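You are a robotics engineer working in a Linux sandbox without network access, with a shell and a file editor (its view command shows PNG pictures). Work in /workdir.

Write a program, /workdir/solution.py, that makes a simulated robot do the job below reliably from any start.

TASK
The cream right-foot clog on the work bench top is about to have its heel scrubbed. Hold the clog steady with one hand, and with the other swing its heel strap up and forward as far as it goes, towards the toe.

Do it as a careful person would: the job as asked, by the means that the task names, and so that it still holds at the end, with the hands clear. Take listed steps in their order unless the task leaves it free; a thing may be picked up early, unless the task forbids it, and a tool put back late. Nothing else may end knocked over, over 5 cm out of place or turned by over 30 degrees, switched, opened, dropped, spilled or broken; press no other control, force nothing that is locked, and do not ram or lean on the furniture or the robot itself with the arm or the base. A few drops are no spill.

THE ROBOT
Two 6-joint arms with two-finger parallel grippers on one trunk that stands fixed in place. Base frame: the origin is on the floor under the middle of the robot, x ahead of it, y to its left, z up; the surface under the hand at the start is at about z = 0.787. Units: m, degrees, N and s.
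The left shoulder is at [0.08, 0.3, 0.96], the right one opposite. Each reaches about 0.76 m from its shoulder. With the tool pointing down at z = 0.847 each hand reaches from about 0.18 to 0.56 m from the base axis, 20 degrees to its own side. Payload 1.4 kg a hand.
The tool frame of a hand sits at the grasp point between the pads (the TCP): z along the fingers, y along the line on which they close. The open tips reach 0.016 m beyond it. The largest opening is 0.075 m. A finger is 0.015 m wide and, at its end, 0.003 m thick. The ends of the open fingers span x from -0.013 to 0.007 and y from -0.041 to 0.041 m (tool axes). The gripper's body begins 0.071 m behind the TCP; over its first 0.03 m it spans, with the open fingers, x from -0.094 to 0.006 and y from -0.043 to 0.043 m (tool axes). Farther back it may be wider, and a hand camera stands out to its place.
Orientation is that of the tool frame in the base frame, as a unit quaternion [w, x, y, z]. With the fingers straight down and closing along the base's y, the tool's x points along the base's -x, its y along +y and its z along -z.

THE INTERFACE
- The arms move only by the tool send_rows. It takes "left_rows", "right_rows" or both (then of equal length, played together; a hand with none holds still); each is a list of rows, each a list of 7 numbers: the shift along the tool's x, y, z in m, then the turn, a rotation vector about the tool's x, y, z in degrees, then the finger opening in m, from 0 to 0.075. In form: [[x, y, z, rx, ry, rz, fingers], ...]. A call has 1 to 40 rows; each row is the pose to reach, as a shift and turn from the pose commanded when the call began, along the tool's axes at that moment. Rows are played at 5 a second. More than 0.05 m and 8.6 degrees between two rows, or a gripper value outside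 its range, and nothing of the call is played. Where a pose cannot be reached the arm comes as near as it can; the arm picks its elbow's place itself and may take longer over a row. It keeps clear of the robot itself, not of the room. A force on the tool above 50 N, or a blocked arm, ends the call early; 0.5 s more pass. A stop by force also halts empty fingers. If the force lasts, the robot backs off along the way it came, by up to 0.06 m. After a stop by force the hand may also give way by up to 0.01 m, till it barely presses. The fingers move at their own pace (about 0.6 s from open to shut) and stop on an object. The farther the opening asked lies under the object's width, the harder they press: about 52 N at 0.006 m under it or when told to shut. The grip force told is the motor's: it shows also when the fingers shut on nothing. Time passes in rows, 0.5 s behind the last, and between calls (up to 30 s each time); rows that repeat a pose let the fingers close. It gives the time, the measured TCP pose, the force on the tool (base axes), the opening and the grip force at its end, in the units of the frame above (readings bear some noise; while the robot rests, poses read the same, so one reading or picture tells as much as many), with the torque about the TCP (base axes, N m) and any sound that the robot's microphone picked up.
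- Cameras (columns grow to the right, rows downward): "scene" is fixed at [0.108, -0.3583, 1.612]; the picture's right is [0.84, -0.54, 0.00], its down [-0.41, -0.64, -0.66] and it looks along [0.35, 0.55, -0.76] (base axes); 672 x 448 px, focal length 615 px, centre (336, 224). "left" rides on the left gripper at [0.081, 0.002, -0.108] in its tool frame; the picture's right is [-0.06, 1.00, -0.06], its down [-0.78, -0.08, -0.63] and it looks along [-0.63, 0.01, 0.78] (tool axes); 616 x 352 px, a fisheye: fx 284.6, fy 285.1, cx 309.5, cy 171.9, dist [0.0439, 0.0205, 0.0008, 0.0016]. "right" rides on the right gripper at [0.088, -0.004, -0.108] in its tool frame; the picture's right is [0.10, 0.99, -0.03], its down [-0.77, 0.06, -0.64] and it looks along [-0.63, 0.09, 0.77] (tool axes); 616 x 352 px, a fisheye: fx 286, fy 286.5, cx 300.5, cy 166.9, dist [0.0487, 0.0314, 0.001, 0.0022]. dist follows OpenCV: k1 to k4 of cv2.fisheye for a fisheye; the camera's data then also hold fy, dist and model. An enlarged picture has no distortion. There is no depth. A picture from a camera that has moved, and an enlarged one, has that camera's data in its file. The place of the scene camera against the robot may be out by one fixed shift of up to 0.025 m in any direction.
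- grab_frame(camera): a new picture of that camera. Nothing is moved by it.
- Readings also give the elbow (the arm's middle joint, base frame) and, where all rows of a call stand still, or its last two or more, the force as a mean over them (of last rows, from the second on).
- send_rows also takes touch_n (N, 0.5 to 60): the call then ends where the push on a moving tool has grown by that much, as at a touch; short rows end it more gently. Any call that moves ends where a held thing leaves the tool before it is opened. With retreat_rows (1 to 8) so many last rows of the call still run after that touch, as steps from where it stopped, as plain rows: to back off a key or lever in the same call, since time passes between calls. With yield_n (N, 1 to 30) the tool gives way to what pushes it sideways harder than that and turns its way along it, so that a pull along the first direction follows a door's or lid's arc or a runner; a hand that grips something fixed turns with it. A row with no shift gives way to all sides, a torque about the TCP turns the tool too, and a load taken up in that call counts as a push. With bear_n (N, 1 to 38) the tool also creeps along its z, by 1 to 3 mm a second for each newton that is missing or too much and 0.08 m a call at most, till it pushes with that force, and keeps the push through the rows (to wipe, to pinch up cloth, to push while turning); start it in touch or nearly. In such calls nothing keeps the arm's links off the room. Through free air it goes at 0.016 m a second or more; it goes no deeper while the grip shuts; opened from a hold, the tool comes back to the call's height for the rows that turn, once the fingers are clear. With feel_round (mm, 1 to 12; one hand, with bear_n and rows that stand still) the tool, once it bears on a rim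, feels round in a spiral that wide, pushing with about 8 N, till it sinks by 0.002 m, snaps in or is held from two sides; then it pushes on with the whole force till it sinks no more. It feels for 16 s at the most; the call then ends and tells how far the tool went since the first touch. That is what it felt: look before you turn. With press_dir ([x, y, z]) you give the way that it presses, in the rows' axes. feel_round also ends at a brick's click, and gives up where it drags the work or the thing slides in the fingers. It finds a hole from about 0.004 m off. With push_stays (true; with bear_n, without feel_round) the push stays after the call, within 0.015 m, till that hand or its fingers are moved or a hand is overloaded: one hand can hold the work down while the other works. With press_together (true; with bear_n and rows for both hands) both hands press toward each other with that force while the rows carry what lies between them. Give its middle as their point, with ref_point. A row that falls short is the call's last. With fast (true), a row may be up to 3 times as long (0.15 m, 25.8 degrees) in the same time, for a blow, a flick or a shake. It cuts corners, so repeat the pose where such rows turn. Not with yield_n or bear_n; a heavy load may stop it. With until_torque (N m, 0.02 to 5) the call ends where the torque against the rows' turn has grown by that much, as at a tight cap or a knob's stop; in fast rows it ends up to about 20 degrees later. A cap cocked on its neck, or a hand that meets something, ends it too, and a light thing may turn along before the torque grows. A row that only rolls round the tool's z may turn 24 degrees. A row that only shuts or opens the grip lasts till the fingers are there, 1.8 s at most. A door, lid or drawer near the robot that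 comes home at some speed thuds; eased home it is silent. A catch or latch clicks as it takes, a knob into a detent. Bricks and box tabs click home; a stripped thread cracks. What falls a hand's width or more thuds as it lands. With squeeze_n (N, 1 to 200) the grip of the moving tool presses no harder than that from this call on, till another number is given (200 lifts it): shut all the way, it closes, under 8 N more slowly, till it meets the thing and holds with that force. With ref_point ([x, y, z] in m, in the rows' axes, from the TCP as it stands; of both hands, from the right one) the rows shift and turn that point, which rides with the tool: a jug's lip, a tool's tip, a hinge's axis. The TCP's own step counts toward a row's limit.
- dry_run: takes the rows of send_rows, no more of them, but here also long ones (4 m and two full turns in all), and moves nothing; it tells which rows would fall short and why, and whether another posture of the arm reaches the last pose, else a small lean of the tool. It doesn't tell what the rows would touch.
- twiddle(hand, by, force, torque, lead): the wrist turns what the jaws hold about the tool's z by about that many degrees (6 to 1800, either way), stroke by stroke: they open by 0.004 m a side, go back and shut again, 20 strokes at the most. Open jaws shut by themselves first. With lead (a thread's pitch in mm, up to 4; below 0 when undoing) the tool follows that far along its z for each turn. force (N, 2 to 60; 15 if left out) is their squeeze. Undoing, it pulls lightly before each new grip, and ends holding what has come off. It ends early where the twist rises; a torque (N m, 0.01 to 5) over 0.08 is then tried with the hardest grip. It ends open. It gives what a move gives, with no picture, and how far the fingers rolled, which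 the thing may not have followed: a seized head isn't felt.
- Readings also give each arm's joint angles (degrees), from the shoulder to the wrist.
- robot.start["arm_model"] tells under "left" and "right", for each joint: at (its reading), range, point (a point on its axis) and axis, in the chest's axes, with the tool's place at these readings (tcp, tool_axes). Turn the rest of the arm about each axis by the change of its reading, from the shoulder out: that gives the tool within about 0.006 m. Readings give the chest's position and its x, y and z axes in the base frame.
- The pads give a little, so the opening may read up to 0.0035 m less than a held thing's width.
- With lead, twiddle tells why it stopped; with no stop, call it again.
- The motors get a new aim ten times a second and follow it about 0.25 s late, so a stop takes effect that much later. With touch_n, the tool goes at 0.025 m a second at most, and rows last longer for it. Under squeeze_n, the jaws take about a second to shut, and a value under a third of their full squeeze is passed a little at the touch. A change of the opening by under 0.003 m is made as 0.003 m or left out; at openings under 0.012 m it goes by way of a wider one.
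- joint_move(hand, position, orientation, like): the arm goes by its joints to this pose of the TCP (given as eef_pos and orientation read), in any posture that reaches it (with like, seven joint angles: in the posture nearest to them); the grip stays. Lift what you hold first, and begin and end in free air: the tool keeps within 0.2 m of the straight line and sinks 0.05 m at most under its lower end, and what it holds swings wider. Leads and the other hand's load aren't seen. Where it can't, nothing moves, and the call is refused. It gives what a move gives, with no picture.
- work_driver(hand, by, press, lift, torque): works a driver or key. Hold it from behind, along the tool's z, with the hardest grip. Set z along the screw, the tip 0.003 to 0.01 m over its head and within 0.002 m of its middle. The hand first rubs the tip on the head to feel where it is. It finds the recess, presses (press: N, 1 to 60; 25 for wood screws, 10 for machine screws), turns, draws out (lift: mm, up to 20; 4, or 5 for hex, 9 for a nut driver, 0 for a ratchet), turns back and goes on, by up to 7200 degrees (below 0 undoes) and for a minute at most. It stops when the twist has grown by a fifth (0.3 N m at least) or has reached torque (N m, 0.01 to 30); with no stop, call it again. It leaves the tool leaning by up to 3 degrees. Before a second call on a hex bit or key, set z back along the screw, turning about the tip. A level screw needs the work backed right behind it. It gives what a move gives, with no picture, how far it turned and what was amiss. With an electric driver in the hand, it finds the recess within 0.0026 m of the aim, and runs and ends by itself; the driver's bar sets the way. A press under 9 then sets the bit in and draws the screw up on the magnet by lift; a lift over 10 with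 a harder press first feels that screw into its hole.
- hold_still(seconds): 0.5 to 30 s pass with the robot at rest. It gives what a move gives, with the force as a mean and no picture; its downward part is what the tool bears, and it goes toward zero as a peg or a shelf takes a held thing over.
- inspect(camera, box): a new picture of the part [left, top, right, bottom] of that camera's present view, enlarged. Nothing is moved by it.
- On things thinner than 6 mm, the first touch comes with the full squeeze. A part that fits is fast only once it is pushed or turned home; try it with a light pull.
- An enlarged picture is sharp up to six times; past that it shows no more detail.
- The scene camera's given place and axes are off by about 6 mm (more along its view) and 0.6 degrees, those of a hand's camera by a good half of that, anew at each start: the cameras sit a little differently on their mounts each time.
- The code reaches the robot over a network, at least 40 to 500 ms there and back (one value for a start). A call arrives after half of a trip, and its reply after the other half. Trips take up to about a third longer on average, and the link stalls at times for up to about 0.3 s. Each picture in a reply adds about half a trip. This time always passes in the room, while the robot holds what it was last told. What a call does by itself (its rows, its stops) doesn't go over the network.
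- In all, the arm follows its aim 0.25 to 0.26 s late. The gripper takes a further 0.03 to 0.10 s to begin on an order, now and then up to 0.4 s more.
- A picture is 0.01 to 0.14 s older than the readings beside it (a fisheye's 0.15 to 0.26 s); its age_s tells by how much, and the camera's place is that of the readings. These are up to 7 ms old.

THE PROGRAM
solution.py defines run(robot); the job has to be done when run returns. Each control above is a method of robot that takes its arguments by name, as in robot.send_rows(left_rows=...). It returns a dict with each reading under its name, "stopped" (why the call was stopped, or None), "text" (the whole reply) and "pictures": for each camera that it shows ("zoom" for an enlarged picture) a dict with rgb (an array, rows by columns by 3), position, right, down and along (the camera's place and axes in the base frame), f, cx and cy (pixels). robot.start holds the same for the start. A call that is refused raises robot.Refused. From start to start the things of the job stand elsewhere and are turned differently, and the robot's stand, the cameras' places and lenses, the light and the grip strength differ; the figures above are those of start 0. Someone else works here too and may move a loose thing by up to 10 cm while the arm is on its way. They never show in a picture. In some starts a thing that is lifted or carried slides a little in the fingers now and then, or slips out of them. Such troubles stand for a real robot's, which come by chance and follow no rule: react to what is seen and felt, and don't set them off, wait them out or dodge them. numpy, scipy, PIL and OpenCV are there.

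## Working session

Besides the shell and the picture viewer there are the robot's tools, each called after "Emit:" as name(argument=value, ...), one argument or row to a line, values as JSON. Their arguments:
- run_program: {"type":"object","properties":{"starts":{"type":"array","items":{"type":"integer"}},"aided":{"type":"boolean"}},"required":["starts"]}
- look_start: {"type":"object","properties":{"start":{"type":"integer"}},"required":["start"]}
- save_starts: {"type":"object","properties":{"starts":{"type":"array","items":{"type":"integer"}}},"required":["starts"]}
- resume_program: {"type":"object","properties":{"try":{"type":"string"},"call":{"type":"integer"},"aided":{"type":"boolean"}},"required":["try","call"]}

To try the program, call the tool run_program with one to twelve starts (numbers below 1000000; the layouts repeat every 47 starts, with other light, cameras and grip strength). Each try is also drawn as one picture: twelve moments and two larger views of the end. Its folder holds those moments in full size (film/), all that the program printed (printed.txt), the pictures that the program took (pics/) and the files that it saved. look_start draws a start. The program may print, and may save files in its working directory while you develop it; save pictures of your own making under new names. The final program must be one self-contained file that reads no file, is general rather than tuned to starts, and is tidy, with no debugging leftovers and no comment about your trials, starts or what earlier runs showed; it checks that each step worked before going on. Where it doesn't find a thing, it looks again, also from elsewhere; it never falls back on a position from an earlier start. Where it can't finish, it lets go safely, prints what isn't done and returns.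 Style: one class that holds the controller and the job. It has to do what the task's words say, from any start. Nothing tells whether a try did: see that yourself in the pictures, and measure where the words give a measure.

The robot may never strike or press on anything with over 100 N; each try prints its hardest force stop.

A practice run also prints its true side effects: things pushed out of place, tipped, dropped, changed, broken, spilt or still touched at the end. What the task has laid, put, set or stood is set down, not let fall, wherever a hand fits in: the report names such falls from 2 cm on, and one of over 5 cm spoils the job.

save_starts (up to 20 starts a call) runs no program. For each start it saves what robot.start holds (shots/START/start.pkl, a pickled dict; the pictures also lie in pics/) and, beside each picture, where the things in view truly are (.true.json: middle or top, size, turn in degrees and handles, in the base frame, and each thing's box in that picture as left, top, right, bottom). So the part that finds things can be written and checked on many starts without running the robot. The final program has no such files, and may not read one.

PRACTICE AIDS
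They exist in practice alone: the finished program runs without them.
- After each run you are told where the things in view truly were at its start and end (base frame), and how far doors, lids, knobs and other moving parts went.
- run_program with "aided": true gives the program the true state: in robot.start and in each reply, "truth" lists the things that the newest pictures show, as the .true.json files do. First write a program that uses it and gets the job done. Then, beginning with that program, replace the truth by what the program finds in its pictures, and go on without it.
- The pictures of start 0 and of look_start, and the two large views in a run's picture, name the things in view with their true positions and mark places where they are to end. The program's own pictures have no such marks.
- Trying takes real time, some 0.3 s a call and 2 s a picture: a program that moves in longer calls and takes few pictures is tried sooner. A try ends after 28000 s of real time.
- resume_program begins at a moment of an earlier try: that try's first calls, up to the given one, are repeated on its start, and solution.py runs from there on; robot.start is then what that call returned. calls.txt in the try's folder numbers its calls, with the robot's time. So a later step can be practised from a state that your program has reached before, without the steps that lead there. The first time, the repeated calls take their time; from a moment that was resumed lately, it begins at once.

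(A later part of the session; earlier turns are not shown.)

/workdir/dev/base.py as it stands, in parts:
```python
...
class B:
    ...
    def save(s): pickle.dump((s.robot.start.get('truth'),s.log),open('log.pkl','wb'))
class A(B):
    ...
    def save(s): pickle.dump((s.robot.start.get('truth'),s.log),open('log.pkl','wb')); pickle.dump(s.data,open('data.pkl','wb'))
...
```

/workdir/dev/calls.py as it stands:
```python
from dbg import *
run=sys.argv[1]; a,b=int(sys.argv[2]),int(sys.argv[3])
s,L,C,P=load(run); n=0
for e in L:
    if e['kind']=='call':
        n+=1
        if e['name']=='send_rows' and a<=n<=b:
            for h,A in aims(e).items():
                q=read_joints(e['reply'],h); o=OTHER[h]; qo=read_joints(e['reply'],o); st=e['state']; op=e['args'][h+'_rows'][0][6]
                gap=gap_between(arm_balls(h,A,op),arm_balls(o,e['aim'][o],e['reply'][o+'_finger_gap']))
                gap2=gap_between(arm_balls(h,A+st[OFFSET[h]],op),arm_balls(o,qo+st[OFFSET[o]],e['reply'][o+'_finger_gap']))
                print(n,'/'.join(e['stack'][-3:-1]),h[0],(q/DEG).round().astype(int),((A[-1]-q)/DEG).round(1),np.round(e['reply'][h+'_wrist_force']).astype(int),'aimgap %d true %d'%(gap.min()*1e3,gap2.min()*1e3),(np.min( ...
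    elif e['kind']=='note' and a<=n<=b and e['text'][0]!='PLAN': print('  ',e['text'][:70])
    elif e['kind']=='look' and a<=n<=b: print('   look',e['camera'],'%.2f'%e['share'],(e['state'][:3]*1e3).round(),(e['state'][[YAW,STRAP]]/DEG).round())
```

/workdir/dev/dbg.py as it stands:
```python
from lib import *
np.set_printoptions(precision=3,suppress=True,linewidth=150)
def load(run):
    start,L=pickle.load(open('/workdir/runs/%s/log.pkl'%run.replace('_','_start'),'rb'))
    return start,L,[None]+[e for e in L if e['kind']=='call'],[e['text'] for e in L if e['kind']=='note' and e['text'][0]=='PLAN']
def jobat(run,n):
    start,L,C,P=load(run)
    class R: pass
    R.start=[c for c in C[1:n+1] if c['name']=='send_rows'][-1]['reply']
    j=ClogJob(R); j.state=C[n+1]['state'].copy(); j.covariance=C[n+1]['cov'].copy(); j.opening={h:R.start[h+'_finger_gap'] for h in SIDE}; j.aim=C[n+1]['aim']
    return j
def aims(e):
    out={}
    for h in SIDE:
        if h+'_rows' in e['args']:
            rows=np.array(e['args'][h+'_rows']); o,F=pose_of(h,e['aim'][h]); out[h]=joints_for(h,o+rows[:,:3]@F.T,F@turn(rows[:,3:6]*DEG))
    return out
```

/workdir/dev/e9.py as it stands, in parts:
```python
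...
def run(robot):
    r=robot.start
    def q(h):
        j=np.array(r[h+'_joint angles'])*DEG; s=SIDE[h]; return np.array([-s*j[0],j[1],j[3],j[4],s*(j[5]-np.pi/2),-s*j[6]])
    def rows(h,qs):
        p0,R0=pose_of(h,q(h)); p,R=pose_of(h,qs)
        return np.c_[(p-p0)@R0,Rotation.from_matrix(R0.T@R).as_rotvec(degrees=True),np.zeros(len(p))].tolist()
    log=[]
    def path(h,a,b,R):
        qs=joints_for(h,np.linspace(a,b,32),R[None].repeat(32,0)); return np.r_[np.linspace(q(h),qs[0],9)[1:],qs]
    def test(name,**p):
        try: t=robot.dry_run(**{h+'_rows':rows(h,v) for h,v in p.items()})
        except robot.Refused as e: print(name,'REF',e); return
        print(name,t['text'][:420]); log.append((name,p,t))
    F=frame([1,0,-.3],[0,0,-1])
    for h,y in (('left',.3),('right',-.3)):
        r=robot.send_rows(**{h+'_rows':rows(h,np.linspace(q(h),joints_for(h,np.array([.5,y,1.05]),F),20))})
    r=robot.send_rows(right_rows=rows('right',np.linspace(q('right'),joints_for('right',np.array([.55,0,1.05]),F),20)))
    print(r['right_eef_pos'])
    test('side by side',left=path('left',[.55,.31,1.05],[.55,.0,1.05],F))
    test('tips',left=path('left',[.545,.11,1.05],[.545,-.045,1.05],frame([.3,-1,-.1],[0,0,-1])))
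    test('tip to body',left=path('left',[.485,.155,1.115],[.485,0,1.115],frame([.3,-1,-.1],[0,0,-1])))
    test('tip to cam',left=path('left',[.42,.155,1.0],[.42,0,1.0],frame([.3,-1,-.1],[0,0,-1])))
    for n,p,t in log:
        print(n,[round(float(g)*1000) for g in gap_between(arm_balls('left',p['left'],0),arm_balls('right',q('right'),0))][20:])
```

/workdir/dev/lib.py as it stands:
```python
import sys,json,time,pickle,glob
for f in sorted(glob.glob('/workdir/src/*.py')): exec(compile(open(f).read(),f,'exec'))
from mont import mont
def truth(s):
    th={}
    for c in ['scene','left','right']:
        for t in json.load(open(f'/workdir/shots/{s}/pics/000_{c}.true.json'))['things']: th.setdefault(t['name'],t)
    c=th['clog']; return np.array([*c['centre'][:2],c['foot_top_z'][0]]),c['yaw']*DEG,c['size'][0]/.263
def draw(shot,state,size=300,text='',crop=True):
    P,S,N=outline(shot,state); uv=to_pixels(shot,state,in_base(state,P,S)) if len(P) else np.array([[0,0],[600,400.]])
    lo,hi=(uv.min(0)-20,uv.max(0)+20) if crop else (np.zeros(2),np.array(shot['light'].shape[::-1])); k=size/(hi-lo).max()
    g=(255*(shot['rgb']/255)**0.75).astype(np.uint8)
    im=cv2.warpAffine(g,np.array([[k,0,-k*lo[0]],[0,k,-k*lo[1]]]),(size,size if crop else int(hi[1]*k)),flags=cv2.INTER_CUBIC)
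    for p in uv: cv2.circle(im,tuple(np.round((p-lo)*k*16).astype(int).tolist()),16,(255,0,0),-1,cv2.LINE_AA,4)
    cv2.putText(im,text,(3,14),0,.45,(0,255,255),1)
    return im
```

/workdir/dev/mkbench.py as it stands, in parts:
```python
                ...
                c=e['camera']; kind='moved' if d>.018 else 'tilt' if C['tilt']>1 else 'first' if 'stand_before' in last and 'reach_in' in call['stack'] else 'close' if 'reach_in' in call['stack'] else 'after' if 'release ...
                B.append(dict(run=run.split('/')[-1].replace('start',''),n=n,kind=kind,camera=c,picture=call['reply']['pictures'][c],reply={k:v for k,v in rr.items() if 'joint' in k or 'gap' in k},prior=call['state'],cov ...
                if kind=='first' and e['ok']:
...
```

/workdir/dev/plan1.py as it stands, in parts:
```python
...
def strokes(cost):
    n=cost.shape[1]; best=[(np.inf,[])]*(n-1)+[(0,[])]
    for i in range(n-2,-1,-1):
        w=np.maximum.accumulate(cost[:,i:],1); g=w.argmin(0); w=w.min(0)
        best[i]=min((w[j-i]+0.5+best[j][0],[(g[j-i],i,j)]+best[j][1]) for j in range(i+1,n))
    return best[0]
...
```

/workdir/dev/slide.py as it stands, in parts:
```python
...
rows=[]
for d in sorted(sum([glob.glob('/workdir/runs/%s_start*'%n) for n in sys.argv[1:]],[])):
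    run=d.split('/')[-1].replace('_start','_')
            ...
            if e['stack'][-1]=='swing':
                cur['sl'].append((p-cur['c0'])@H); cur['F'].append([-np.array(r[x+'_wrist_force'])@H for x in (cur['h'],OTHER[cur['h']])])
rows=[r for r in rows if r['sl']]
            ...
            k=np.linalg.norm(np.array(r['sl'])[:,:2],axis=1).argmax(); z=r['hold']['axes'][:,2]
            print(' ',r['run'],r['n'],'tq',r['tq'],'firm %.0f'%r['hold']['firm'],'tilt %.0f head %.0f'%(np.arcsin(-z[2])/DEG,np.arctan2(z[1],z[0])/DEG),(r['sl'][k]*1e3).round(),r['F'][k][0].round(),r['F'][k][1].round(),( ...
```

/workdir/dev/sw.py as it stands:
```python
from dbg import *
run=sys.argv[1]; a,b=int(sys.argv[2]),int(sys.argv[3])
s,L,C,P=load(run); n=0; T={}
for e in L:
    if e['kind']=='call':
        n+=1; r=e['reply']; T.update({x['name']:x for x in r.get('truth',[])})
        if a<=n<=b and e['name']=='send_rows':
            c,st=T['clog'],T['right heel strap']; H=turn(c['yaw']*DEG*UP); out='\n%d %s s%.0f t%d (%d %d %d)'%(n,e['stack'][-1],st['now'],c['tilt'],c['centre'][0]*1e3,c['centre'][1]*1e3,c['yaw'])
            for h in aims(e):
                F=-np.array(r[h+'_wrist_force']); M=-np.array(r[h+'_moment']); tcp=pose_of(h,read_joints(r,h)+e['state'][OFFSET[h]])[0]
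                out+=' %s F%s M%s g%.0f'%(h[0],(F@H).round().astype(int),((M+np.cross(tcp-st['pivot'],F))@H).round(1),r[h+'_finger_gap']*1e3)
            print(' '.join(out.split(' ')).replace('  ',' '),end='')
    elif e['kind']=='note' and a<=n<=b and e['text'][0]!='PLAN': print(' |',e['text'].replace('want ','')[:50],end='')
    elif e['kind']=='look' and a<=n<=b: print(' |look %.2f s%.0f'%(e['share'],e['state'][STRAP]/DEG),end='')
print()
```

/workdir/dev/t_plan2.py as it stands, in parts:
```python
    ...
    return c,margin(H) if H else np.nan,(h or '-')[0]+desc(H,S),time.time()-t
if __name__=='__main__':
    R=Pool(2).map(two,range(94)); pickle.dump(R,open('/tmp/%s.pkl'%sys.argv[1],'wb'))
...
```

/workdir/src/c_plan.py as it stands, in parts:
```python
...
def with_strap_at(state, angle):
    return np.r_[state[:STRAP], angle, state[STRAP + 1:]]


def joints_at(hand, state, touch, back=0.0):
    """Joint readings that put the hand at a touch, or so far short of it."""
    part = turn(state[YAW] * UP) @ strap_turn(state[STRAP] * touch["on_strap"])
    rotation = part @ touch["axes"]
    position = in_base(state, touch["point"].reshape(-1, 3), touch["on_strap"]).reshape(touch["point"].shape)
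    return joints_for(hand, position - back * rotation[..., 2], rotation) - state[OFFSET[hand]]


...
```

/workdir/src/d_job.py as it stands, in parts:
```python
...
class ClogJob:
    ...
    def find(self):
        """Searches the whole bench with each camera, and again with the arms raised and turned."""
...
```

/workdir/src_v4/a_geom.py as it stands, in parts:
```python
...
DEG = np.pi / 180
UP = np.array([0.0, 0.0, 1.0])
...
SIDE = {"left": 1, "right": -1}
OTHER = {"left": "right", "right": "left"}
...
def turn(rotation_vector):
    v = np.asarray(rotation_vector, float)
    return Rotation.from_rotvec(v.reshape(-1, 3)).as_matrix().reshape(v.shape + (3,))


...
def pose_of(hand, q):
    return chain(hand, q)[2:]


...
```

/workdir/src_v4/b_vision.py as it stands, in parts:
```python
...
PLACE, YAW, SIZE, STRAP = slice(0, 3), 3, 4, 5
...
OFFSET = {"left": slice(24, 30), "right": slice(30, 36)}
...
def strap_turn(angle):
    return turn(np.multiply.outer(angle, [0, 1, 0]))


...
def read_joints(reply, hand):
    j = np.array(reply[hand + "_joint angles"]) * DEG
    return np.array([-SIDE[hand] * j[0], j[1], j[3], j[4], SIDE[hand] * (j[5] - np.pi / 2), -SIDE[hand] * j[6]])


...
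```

View /workdir/runs/042_start102/film.png

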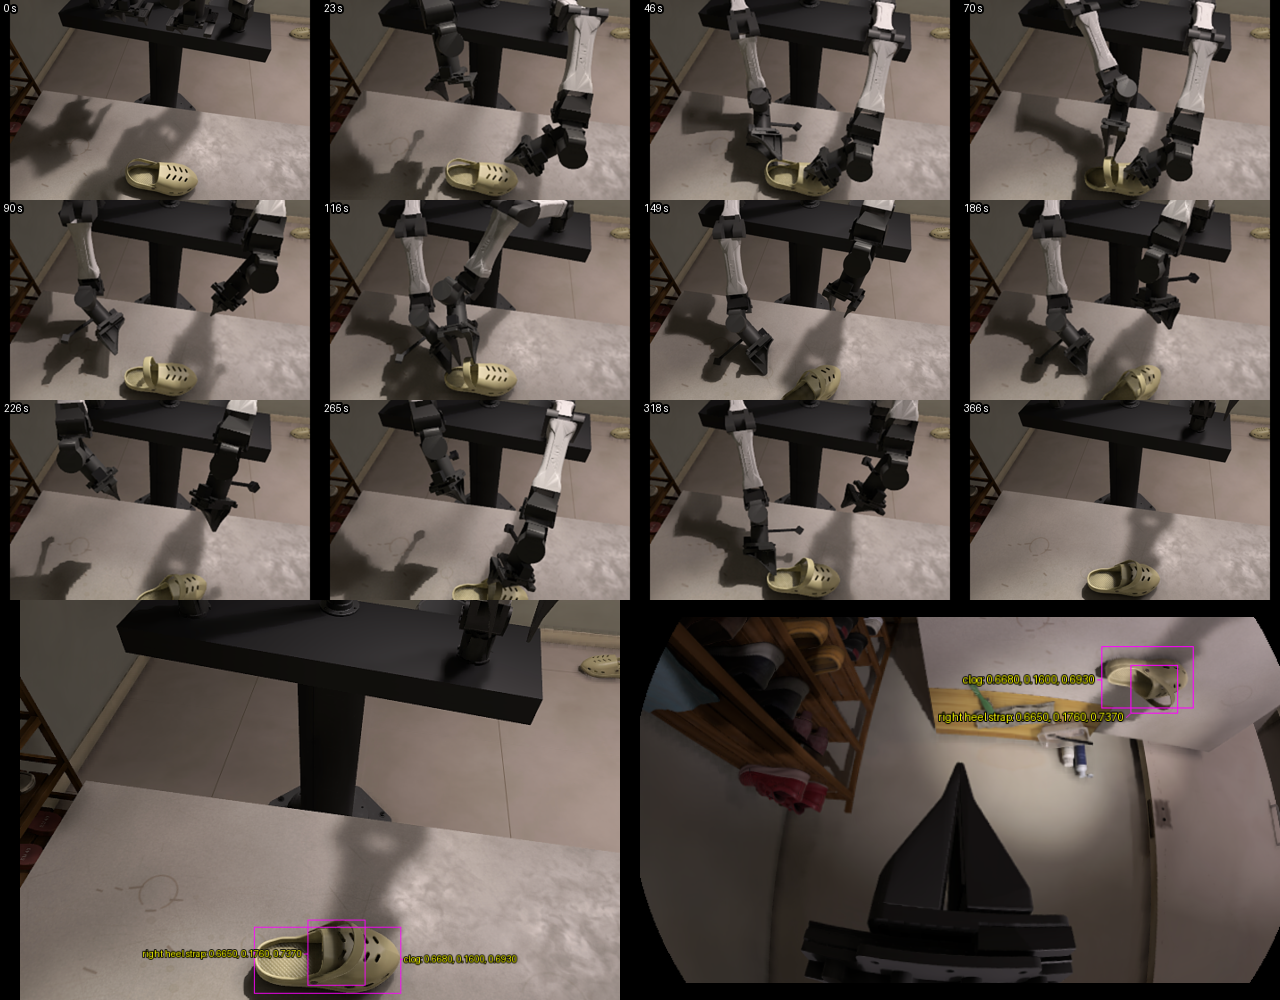

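```bash
cd /workdir/dev && export OMP_NUM_THREADS=1 OPENBLAS_NUM_THREADS=1 && python3 sw.py 042_102 74 90 | cut -c1-180; python3 calls.py 042_102 81 101 | cut -c1-150; python3 calls.py 042_102 125 131 | cut -c1-150; python3 - <<'E'
from dbg import *
s,L,C,P=load('042_102')
for n in (84,85,89,90,97,98):
    e=C[n]; t=e['reply']['text']; print(n,e['reply']['right_eef_pos'],t[t.find('chest axes')+62:][:400])
    for h,A in aims(e).items():
        if h=='right' and n in(90,97): print((e['aim'][h]/DEG).round(1),(pose_of(h,e['aim'][h])[0]*1e3).round()); print(np.c_[(A/DEG).round(1),(pose_of(h,A)[0]*1e3).round()][:7])
E
```

```text
74 set_fingers s78 t0 (669 150 103) l F[-2 -1 0] M[ 0.3 -0.2 -0. ] g19
75 swing s78 t0 (669 152 103) l F[6 2 4] M[-0.2 1. -0.1] g19 r F[ -3  0 -11] M[-0. -0.8 -0.1] g0 | 77 now 81 torque 1.2 holder 14
76 swing s78 t2 (669 153 103) l F[10 0 2] M[-0.3 1.8 0. ] g20 r F[ -5  2 -10] M[ 0. -0.7 -0.3] g0 | 84 now 86 torque 2.5 holder 10
77 swing s80 t3 (668 153 104) l F[12 2 1] M[-0.5 2.1 0.1] g20 r F[ -6  4 -10] M[ 0.1 -0.7 -0.4] g0 | 91 now 89 torque 2.3 holder 10
78 swing s82 t4 (667 154 104) l F[10 -1 -2] M[-0.2 2.  0.4] g20 r F[-6 5 -8] M[ 0.1 -0.5 -0.5] g0 | 99 now 91 torque 2.5 holder 9
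79 swing s89 t4 (667 154 105) l F[ 9 0 -2] M[-0.2 2.1 0.6] g20 r F[-6 7 -7] M[ 0.1 -0.5 -0.7] g0 | 106 now 98 torque 2.5 holder 9
80 swing s96 t3 (668 155 108) l F[11 0 -3] M[-0.3 2.2 0.5] g20 r F[-6 6 -7] M[ 0.1 -0.5 -0.5] g0 | 113 now 104 torque 2.5 holder 13
81 swing s104 t2 (669 156 109) l F[ 8 0 -6] M[-0.1 1.9 0.7] g20 r F[ -7  3 -10] M[-0.1 -0.7 -0.2] g0 | 120 now 112 torque 2.5 holder 14
82 swing s111 t1 (669 156 109) l F[ 6 0 -8] M[-0.1 2.  0.7] g20 r F[-5 5 -8] M[ 0.1 -0.7 -0.4] g0 | 128 now 119 torque 2.5 holder 15
83 swing s116 t0 (669 156 109) l F[ 5 -2 -9] M[0.7 1.9 0.6] g20 r F[-5 6 -9] M[-0.1 -0.6 -0.5] g0 | 135 now 125 torque 2.5 holder 16
84 swing s117 t12 (693 195 139) l F[ 1 -1 -11] M[0.5 0.8 0.1] g18 r F[ 6 17 -2] M[ 0.2 0.5 -2.7] g0 | 150 now 138 torque 2.5 holder 59 | SETBACK the clog isn't held steady
85 ease s117 t12 (694 196 140) l F[0 0 0] M[0. 0. 0.1] g18 r F[11 21 10] M[ 1.9 1.3 -4.3] g0
86 set_fingers s117 t0 (696 190 140) l F[ 0 0 -1] M[ 0. -0. 0.] g42
87 move s117 t0 (696 190 140) l F[1 2 4] M[ 0. -0.3 0.2] g42 |look 0.46 s129
89 ease s117 t0 (696 190 140) l F[0 0 3] M[ 0.2 -0.4 0. ] g42 r F[ 9 20 9] M[ 1.2 1.5 -4.6] g0
90 move s117 t0 (696 190 140) r F[ 0 -1 -4] M[-1.5 0.5 -0.6] g0 | SETBACK stopped in row 3 (right hand): the force o
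81 guarded/attempt l [-16  57 101 -47  16 -40] [ 3.5  2.7  2.2  5.   7.1 -6.3] [ 3 -7  6] aimgap 141 true 99 [30 -2 57]
81 guarded/attempt r [  24   99   38  -21   35 -104] [-2.5  5.7  3.5 14.7 -4.7  3. ] [ 1  7 10] aimgap 141 true 126 [-114  107  101]
   want 120 now 112 torque 2.5 holder 14
82 guarded/attempt l [-14  58 103 -52  11 -46] [ 3.2  3.6  2.1  6.7  6.7 -6.3] [ 2 -6  8] aimgap 143 true 111 [23 -2 62]
82 guarded/attempt r [  24   99   38  -21   35 -104] [-2.5  5.7  3.5 14.6 -4.7  3. ] [3 6 8] aimgap 142 true 131 [-114  107  101]
   want 128 now 119 torque 2.5 holder 15
83 guarded/attempt l [-11  60 105 -57   7 -50] [ 2.9  4.1  2.1  8.4  6.5 -7.5] [ 0 -6  9] aimgap 146 true 119 [19 -1 64]
83 guarded/attempt r [  24   99   38  -21   35 -104] [-2.5  5.7  3.5 14.4 -4.5  3. ] [4 6 9] aimgap 145 true 136 [-114  107  101]
   want 135 now 125 torque 2.5 holder 16
84 guarded/attempt l [ -6  65 104 -68   3 -68] [ 0.6  4.8  2.4 13.2  0.4 -1. ] [ 0 -1 11] aimgap 148 true 127 [-2  0 66]
84 guarded/attempt r [ 23 101  38 -16  35 -99] [-0.6  4.3  3.1  9.6 -3.1 -1.4] [15  9  2] aimgap 138 true 147 [-114  103   86]
   want 150 now 138 torque 2.5 holder 59
   SETBACK the clog isn't held steady
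85 release_strap/guarded l [ -6  64 104 -69   2 -68] [ 0.   0.3 -0.2  1.   0.3 -0.2] [0 0 0] aimgap 140 true 95 [ 7 -3  5]
85 release_strap/guarded r [ 23 100  38 -16  36 -97] [-0.2 -0.5  1.6 -0.9 -1.  -2.5] [ 22   9 -10] aimgap 128 true 98 [-103   12   68]
86 guarded/release_strap l [ -6  64 104 -69   2 -68] [ 0.1  0.3 -0.2  1.   0.3 -0.2] [0 0 1] aimgap 104 true 95 [47 23 12]
87 release_strap/back_off l [ -6  57 124 -81   3 -68] [-0.3 -0.9  0.2 -0.5  0.4 -0.1] [ 2  0 -4] aimgap 107 true 96 [49 33 16]
   look left 0.46 [666. 158. 643.] [100. 129.]
89 release_clog/guarded l [ -6  57 124 -81   3 -68] [-0.1 -0.1 -0.2 -0.2  0.  -0. ] [ 0  0 -3] aimgap 145 true 133 [51 54 49]
89 release_clog/guarded r [ 23 100  38 -16  37 -95] [-0.2 -0.6  1.1 -0.9 -0.3 -1.4] [20  9 -9] aimgap 144 true 136 [-3  6 80]
90 release_clog/back_off r [ 23 100  38 -14  35 -96] [ -5.4 -20.7  35.9 -16.2   5.9  -2.2] [0 0 4] aimgap 141 true 135 [11  2 84]
   SETBACK stopped in row 3 (right hand): the force on the tool passed it
91 survey/travel l [ -7  26 101  21 -10   2] [-0.4 -1.  -0.3 -0.1  0.4  0.3] [ 0  0 -3] aimgap 153 true 147 [53 63 54]
   look left 0.33 [666. 158. 643.] [100. 129.]
   SETBACK the clog isn't seen where it was
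   look search scene 1.00 [696. 195. 643.] [139. 119.]
94 survey/travel l [-21  43  80  38  24  21] [-0.3  0.8 -0.8  0.4  0.8  0.2] [-4  2  0] aimgap 159 true 154 [ 53 103  79]
   look left 0.97 [694. 197. 642.] [140. 117.]
96 survey/travel r [ 22 100  36 -13  37 -89] [  0.1 -49.   21.8  53.6 -18.   88.4] [17  7 -8] aimgap 64 true 57 [26 73 64]
97 survey/travel r [ 22 100  36 -14  37 -89] [ 0.   0.5  1.6 -1.5 -0.6 -2.4] [18  8 -6] aimgap 166 true 162 [-12  67  60]
   SETBACK stopped in row 3 (right hand): the force on the tool passed it
98 survey/travel l [-21  30  96  25  26  28] [-0.1  0.1 -0.1 -0.4  1.1  0.5] [ 3 -2 -1] aimgap 188 true 174 [ 66 106  93]
   look left 0.92 [694. 198. 643.] [140. 117.]
100 survey/travel r [ 23 100  37 -14  36 -89] [ -3.3 -50.   35.6  32.   -1.8 128.9] [-1  1  4] aimgap 132 true 121 [18 70 61]
101 survey/travel r [ 22 100  36 -15  38 -86] [-0.1  0.2  1.5 -1.  -0.4 -2.5] [17  9 -7] aimgap 210 true 199 [-10  67  60]
   SETBACK stopped in row 2 (right hand): the force on the tool passed it
125 survey/travel r [ 22 100  33 -12  38 -74] [-0.1  0.1  4.8 -5.6 -1.2 -7.1] [2 3 1] aimgap 227 true 216 [-18  67  61]
   SETBACK stopped in row 3 (right hand): the force on the tool passed it
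126 survey/travel l [-12  30  92  31   2  36] [ 0.4 -1.2 -0.1  0.6 -0.5  0.2] [-1  0 -4] aimgap 235 true 216 [ 65 100  81]
   look left 0.98 [693. 198. 644.] [140. 116.]
128 survey/travel r [ 24 100  17   7  38 -67] [  3.5 -48.9  53.2   7.9  -9.3 102.6] [-3 -2  1] aimgap 59 true 49 [ 8 71 61]
129 survey/travel r [ 23  99  37 -15  37 -76] [-0.5  1.9 -2.7  2.3  0.3 -0.9] [ 8  3 -5] aimgap 208 true 192 [-19  68  60]
   SETBACK out of reach, approached as far as the arm can: row 3 (row 3: 
130 survey/travel l [-11  26  98  20   0  24] [ 0.4 -1.   0.3  0.1 -0.3 -0.6] [-3  0 -2] aimgap 234 true 225 [ 63 101  79]
   look left 1.00 [693. 198. 644.] [140. 116.]
84 [0.6715, 0.0198, 0.6451] , 0.0001, 1.0]]
85 [0.6716, 0.0233, 0.6506] , 0.0002, 1.0]]
89 [0.6712, 0.0246, 0.651] , 0.0003, 1.0]]
90 [0.6715, 0.0235, 0.6507] 0, 1.0]]
stops so far: 1, the hardest at 108 N
stopped in row 3 (right hand): the force on the tool passed its limit at 108 N (the readings are from after the stop); the commanded pose is now the measured one
[ 22.4  99.8  38.6 -17.3  36.6 -96. ] [674.  22. 655.]
[[ 22.4  97.9  40.  -17.5  36.9 -95.1 676.   25.  668. ]
 [ 22.   94.9  44.4 -19.2  37.5 -95.  676.   21.  677. ]
 [ 21.2  90.9  52.  -22.6  38.3 -95.6 671.   10.  683. ]
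 [ 20.3  87.5  58.4 -25.2  39.  -96.2 665.   -1.  688. ]
 [ 19.4  84.5  64.  -27.3  39.8 -96.8 660.  -11.  693. ]
 [ 18.5  81.8  68.9 -29.1  40.5 -97.5 654.  -22.  699. ]
 [ 17.5  79.2  73.4 -30.6  41.3 -98.2 649.  -33.  704. ]]
97 [0.6708, 0.0244, 0.6519] , 0.0002, 1.0]]
stops so far: 2, the hardest at 108 N
[ 22.5  99.8  36.  -12.7  37.2 -89.3] [671.  24. 654.]
[[ 22.5 100.4  37.9 -15.   36.6 -91.4 667.   21.  642. ]
 [ 22.5 100.4  37.9 -15.   36.6 -91.4 667.   21.  642. ]]
98 [0.671, 0.0245, 0.6516] , 0.0002, 1.0]]
stops so far: 2, the hardest at 108 N
```

```bash
cd /workdir && ls runs/042_start102/film; python3 - <<'E'
from PIL import Image
import glob
d='runs/042_start102/'
a=Image.open(glob.glob(d+'film/06_*')[0]); print(a.size)
import os
L=sorted(os.listdir(d+'pics')); print([x for x in L if x.endswith('png')][25:45])
E
```

```text
00_0s.png
01_23s.png
02_46s.png
03_70s.png
04_90s.png
05_116s.png
06_149s.png
07_186s.png
08_226s.png
09_265s.png
10_318s.png
11_366s.png
(640, 400)
['085_left.png', '087_left.png', '090_left.png', '109_left.png', '114_left.png', '115_scene.png', '117_left.png', '122_left.png', '126_left.png', '131_left.png', '135_left.png', '140_left.png', '144_left.png', '149_left.png', '153_left.png', '157_left.png', '160_right.png', '161_scene.png', '164_right.png', '165_left.png']
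```

```bash
cd /workdir && python3 - <<'E'
from PIL import Image
d='runs/042_start102/'
a=Image.open(d+'film/06_149s.png').crop((100,250,280,400)).resize((600,500),Image.LANCZOS)
b=Image.open(d+'pics/115_scene.png'); b=b.crop((250,140,490,340)).resize((600,500),Image.LANCZOS)
m=Image.new('RGB',(1200,500)); m.paste(a,(0,0)); m.paste(b,(600,0)); m.point(lambda v:255*(v/255)**.6).save('pics/stuck.png')
E
```

```text
(no output)
```

View /workdir/pics/stuck.png

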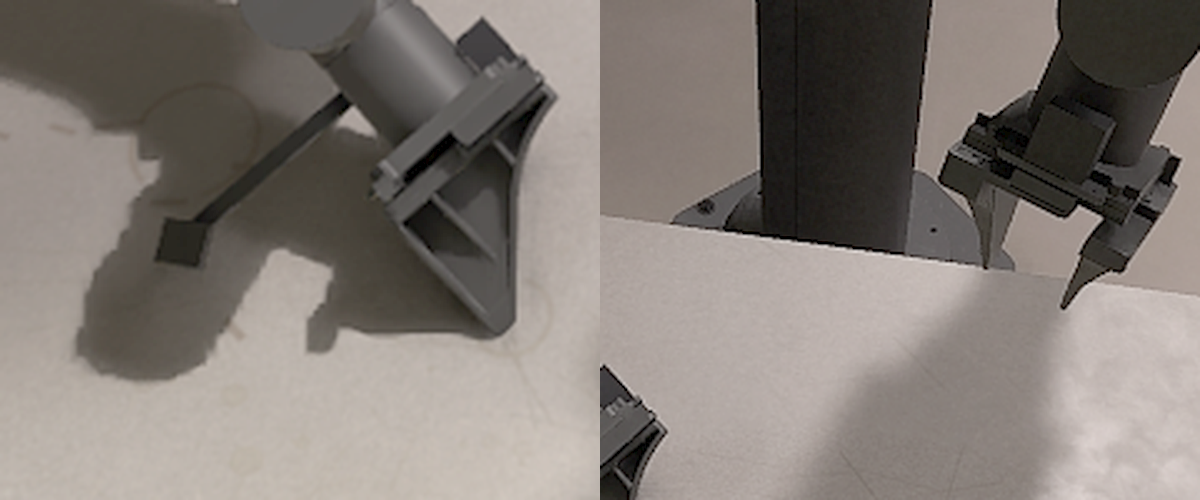

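```bash
cd /workdir/dev && export OMP_NUM_THREADS=1 OPENBLAS_NUM_THREADS=1; cat > swdata.py <<'E'
from dbg import *
def collect(nums):
    S=[]
    for d in sorted(sum([glob.glob('/workdir/runs/%s_start*'%n) for n in nums],[])):
        run=d.split('/')[-1].replace('_start','_')
        try: s,L,C,P=load(run)
        except Exception: continue
        T={}; n=0; cur=None; k=0; prev=None
        for e in L:
            if e['kind']=='note' and e['text'][0]=='PLAN': _,h,hold,strokes,cost=e['text']; k=0
            elif e['kind']=='note' and ' torque ' in e['text']:
                x=e['text'].split(); cur['steps'][-1].update(want=float(x[1]),now=float(x[3]),tq=float(x[5]),hm=float(x[7]))
            elif e['kind']=='call':
                n+=1; r=e['reply']; T.update({x['name']:x for x in r.get('truth',[])})
                if e['name']!='send_rows' or 'right heel strap' not in T: continue
                step=dict(n=n,clog=T['clog'],strap=T['right heel strap'],state=e['state'],q={x:read_joints(r,x) for x in SIDE},aim={x:A[-1] for x,A in aims(e).items()},F={x:-np.array(r[x+'_wrist_force']) for x in SIDE},M={x:-np.array(r[x+'_moment']) for x in SIDE},gap={x:r[x+'_finger_gap'] for x in SIDE})
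                if e['stack'][-1]=='swing':
                    if cur is None: cur=dict(run=run,holder=h,hand=OTHER[h],hold=hold,grip=strokes[k][0],end=strokes[k][1],steps=[prev]); S.append(cur); k+=1
                    cur['steps'].append(step)
                else: cur=None
                prev=step
    return S
def show(s):
    h=s['hand']; o=s['holder']; a=s['steps'][0]; st=s['steps'][1]['state']
    print(s['run'],a['n'],h,'heel' if s['hold']['point'][0]<-.05 else 'upper','firm %.0f'%s['hold']['firm'],'y%.0f tw%.0f'%(s['grip']['point'][1]*1e3,s['grip']['twist']/DEG))
    for x in s['steps'][1:]:
        if 'want' not in x: continue
        H=turn(st[YAW]*UP); W=H@strap_turn(x['want']*DEG)
        p,R=pose_of(h,x['q'][h]); p0,R0=pose_of(h,joints_at(h,with_strap_at(st,x['want']*DEG),s['grip']))
        tcp=pose_of(h,x['q'][h]+st[OFFSET[h]])[0]; M=(x['M'][h]+np.cross(tcp-x['strap']['pivot'],x['F'][h]))@H
        f=lambda v,d=0:' '.join(('%%%d.%df'%(3+d,d))%u for u in v)
        print(' %3d %3d s%3d T%.1f t%d yw%3d | dp %s dr %s | F %s M %s | pinchM %s | hold %s g%.0f'%(x['want'],x['now'],x['strap']['now'],x['tq'],x['clog']['tilt'],x['clog']['yaw']-a['clog']['yaw'],f((p-p0)@W*1e3),f(Rotation.from_matrix(R@R0.T).as_rotvec()@W/DEG),f(x['F'][h]@H),f(M,1),f(x['M'][h]@W,1),f(x['F'][o]@H),x['gap'][h]*1e3))
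if __name__=='__main__':
    for s in collect({a.split('_')[0] for a in sys.argv[1:]}):
        if s['run'] in sys.argv[1:] and s['hold']['point'][0]<-.05: show(s)
E
python3 swdata.py 042_102 042_2026 042_2007
```

```text
042_102 74 left heel firm 13 y28 tw-10
  77  81 s 77 T1.2 t0 yw  0 | dp  -1  -4   7 dr  -2   0  -1 | F   6   2   4 M -0.2  1.0 -0.1 | pinchM -0.1  0.6 -0.1 | hold  -3  -0 -11 g19
  84  86 s 77 T2.5 t2 yw  0 | dp  -3  -4   4 dr  -2   1  -1 | F  10   1   2 M -0.4  1.8  0.0 | pinchM -0.3  1.2 -0.4 | hold  -5   2 -10 g20
  91  89 s 80 T2.3 t3 yw  1 | dp  -4  -1  -3 dr  -0   2   0 | F  12   3   1 M -0.6  2.1  0.1 | pinchM -0.3  1.2 -0.5 | hold  -7   4 -10 g20
  99  91 s 82 T2.5 t4 yw  1 | dp  -2   1 -10 dr   2   1   1 | F  10   0  -2 M -0.4  1.9  0.4 | pinchM -0.6  1.2 -0.4 | hold  -6   5  -8 g20
 106  98 s 89 T2.5 t4 yw  2 | dp  -3   1 -11 dr   2   1   1 | F   9   1  -2 M -0.4  2.1  0.6 | pinchM -0.7  1.4 -0.5 | hold  -7   7  -7 g20
 113 104 s 96 T2.5 t3 yw  5 | dp  -1   0 -12 dr   2   2   1 | F  11   2  -3 M -0.6  2.2  0.5 | pinchM -0.5  1.4 -0.7 | hold  -7   5  -7 g20
 120 112 s103 T2.5 t2 yw  6 | dp  -1  -1 -10 dr   2   3   1 | F   7   2  -6 M -0.4  1.9  0.7 | pinchM -0.6  1.2 -0.6 | hold  -7   2 -10 g20
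 128 119 s110 T2.5 t1 yw  6 | dp  -1  -1 -11 dr   2   2   1 | F   6   1  -8 M -0.4  1.9  0.7 | pinchM -0.6  1.3 -0.6 | hold  -6   4  -8 g20
 135 125 s116 T2.5 t0 yw  6 | dp  -1  -0 -13 dr   3   2   1 | F   6  -1  -9 M  0.4  2.0  0.6 | pinchM -1.0  1.3 -0.2 | hold  -6   5  -9 g20
 150 138 s117 T2.5 t12 yw 36 | dp -29 -21 -22 dr   1   7  -6 | F   1  -0 -11 M -0.1  0.9  0.1 | pinchM -0.4  0.4  0.0 | hold  -6  17  -2 g18
042_102 234 left heel firm 13 y22 tw-10
 116 120 s117 T1.2 t1 yw  0 | dp  -1   0   5 dr  -1   1   1 | F   6   5  -3 M -0.5  1.0  0.3 | pinchM -0.1  0.4 -0.2 | hold  -5   5  -8 g20
 122 123 s118 T2.5 t1 yw  1 | dp   0   1   0 dr   0   2   1 | F   8   5  -5 M -0.5  2.0  0.6 | pinchM -0.4  1.2 -0.4 | hold  -3  -2 -10 g20
 129 129 s124 T2.5 t1 yw  1 | dp   0   1  -1 dr   0   1   1 | F   4   3  -8 M -0.4  1.8  0.8 | pinchM -0.5  1.0 -0.5 | hold  -6   2  -9 g20
 135 136 s129 T2.4 t1 yw  1 | dp  -1   1  -0 dr   1   1   1 | F   4   1  -9 M -0.1  1.8  0.7 | pinchM -0.6  0.9 -0.5 | hold  -4   2 -10 g20
 149 143 s135 T2.4 t2 yw  2 | dp  -4   3 -10 dr   3   2   2 | F   3  -1 -12 M -0.2  2.7  0.7 | pinchM -0.5  1.6 -0.8 | hold  -6   7 -10 g21
042_2007 70 left heel firm 16 y28 tw-10
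  80  82 s 79 T1.2 t0 yw  0 | dp   2   3   1 dr  -0   0   0 | F   5  -1   0 M  0.2  1.1  0.1 | pinchM -0.2  0.7  0.1 | hold  -2  -2 -14 g22
  87  87 s 84 T2.5 t0 yw  1 | dp   4   3  -2 dr   0   4   1 | F  13  -2  -3 M -0.2  2.2  0.2 | pinchM -0.7  1.1 -0.2 | hold  -4  -2 -13 g23
  95  94 s 91 T2.5 t0 yw  1 | dp   4   3  -4 dr  -0   4   1 | F  13  -1  -5 M -0.2  2.2  0.3 | pinchM -0.8  1.1 -0.2 | hold  -4  -1 -14 g23
 103 101 s 98 T2.5 t0 yw  1 | dp   5   4  -5 dr   0   3   1 | F  12  -2  -5 M -0.1  2.2  0.3 | pinchM -0.8  1.1 -0.3 | hold  -4  -1 -16 g23
 111 109 s105 T2.5 t0 yw  1 | dp   5   4  -5 dr   0   4   0 | F  12  -3  -7 M  0.0  2.3  0.4 | pinchM -0.9  1.2 -0.3 | hold  -4  -0 -15 g23
 119 117 s114 T2.5 t0 yw  1 | dp   5   4  -5 dr   1   4   1 | F  11  -2  -6 M  0.1  2.2  0.3 | pinchM -0.7  1.2 -0.3 | hold  -5  -1 -15 g23
 127 125 s121 T2.5 t0 yw  1 | dp   5   4  -6 dr   1   4   1 | F  10  -3  -9 M  0.3  2.3  0.2 | pinchM -0.8  1.2 -0.1 | hold  -5   1 -14 g23
 135 132 s128 T2.5 t0 yw  1 | dp   6   4  -7 dr   1   4   1 | F   9  -3  -9 M  0.4  2.3  0.2 | pinchM -0.9  1.2 -0.1 | hold  -3  -1 -13 g23
 150 137 s135 T2.5 t0 yw  1 | dp  -6  -1 -10 dr   2  -2   0 | F   1   2 -10 M -0.4  2.3  0.7 | pinchM -0.4  1.6 -0.6 | hold  -2   2 -14 g24
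042_2026 71 right heel firm 16 y-31 tw-10
  84  85 s 83 T1.2 t0 yw  0 | dp  -1   1  -1 dr  -0   0   0 | F   3   2   1 M -0.2  0.8 -0.3 | pinchM  0.3  0.5  0.0 | hold  -3  -2 -13 g22
  91  93 s 90 T2.5 t0 yw  0 | dp   0   2   1 dr   0   1  -0 | F  10  -2  -1 M  0.3  1.8 -0.4 | pinchM  0.7  0.9  0.1 | hold  -5  -3 -13 g22
  98 100 s 98 T2.4 t0 yw  0 | dp   1   2   1 dr   0   2  -0 | F  10  -5  -0 M  0.5  1.8 -0.3 | pinchM  0.5  1.0  0.1 | hold  -6  -0 -13 g22
 106 107 s105 T2.2 t0 yw  0 | dp   2   1  -0 dr   0   1  -0 | F  10  -6  -1 M  0.6  1.8 -0.2 | pinchM  0.4  0.9  0.2 | hold  -5  -2 -14 g22
 113 115 s113 T2.1 t0 yw  0 | dp   4   0   2 dr   0   1  -0 | F  10  -6  -0 M  0.6  1.6 -0.3 | pinchM  0.3  0.8  0.3 | hold  -4  -2 -14 g22
 120 121 s119 T1.9 t0 yw  0 | dp   4   1   0 dr   0   1  -0 | F  10  -6  -1 M  0.5  1.7 -0.3 | pinchM  0.3  0.9  0.2 | hold  -4  -1 -13 g22
 128 129 s126 T1.8 t1 yw -1 | dp   5   0  -1 dr  -0   0  -0 | F   9  -4  -2 M  0.2  1.5 -0.2 | pinchM  0.3  0.8  0.1 | hold  -2  -2 -13 g22
 135 136 s132 T1.7 t1 yw -1 | dp   6  -0  -1 dr  -0  -0  -0 | F  10  -6  -3 M  0.4  1.7 -0.2 | pinchM  0.2  0.9  0.1 | hold  -2  -0 -13 g22
 147 138 s135 T1.7 t2 yw -4 | dp   8  -2 -14 dr  -5  -0  -2 | F   9  -3  -7 M  0.4  2.2 -0.5 | pinchM  0.3  1.4  0.6 | hold  -4  -1 -12 g23
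```

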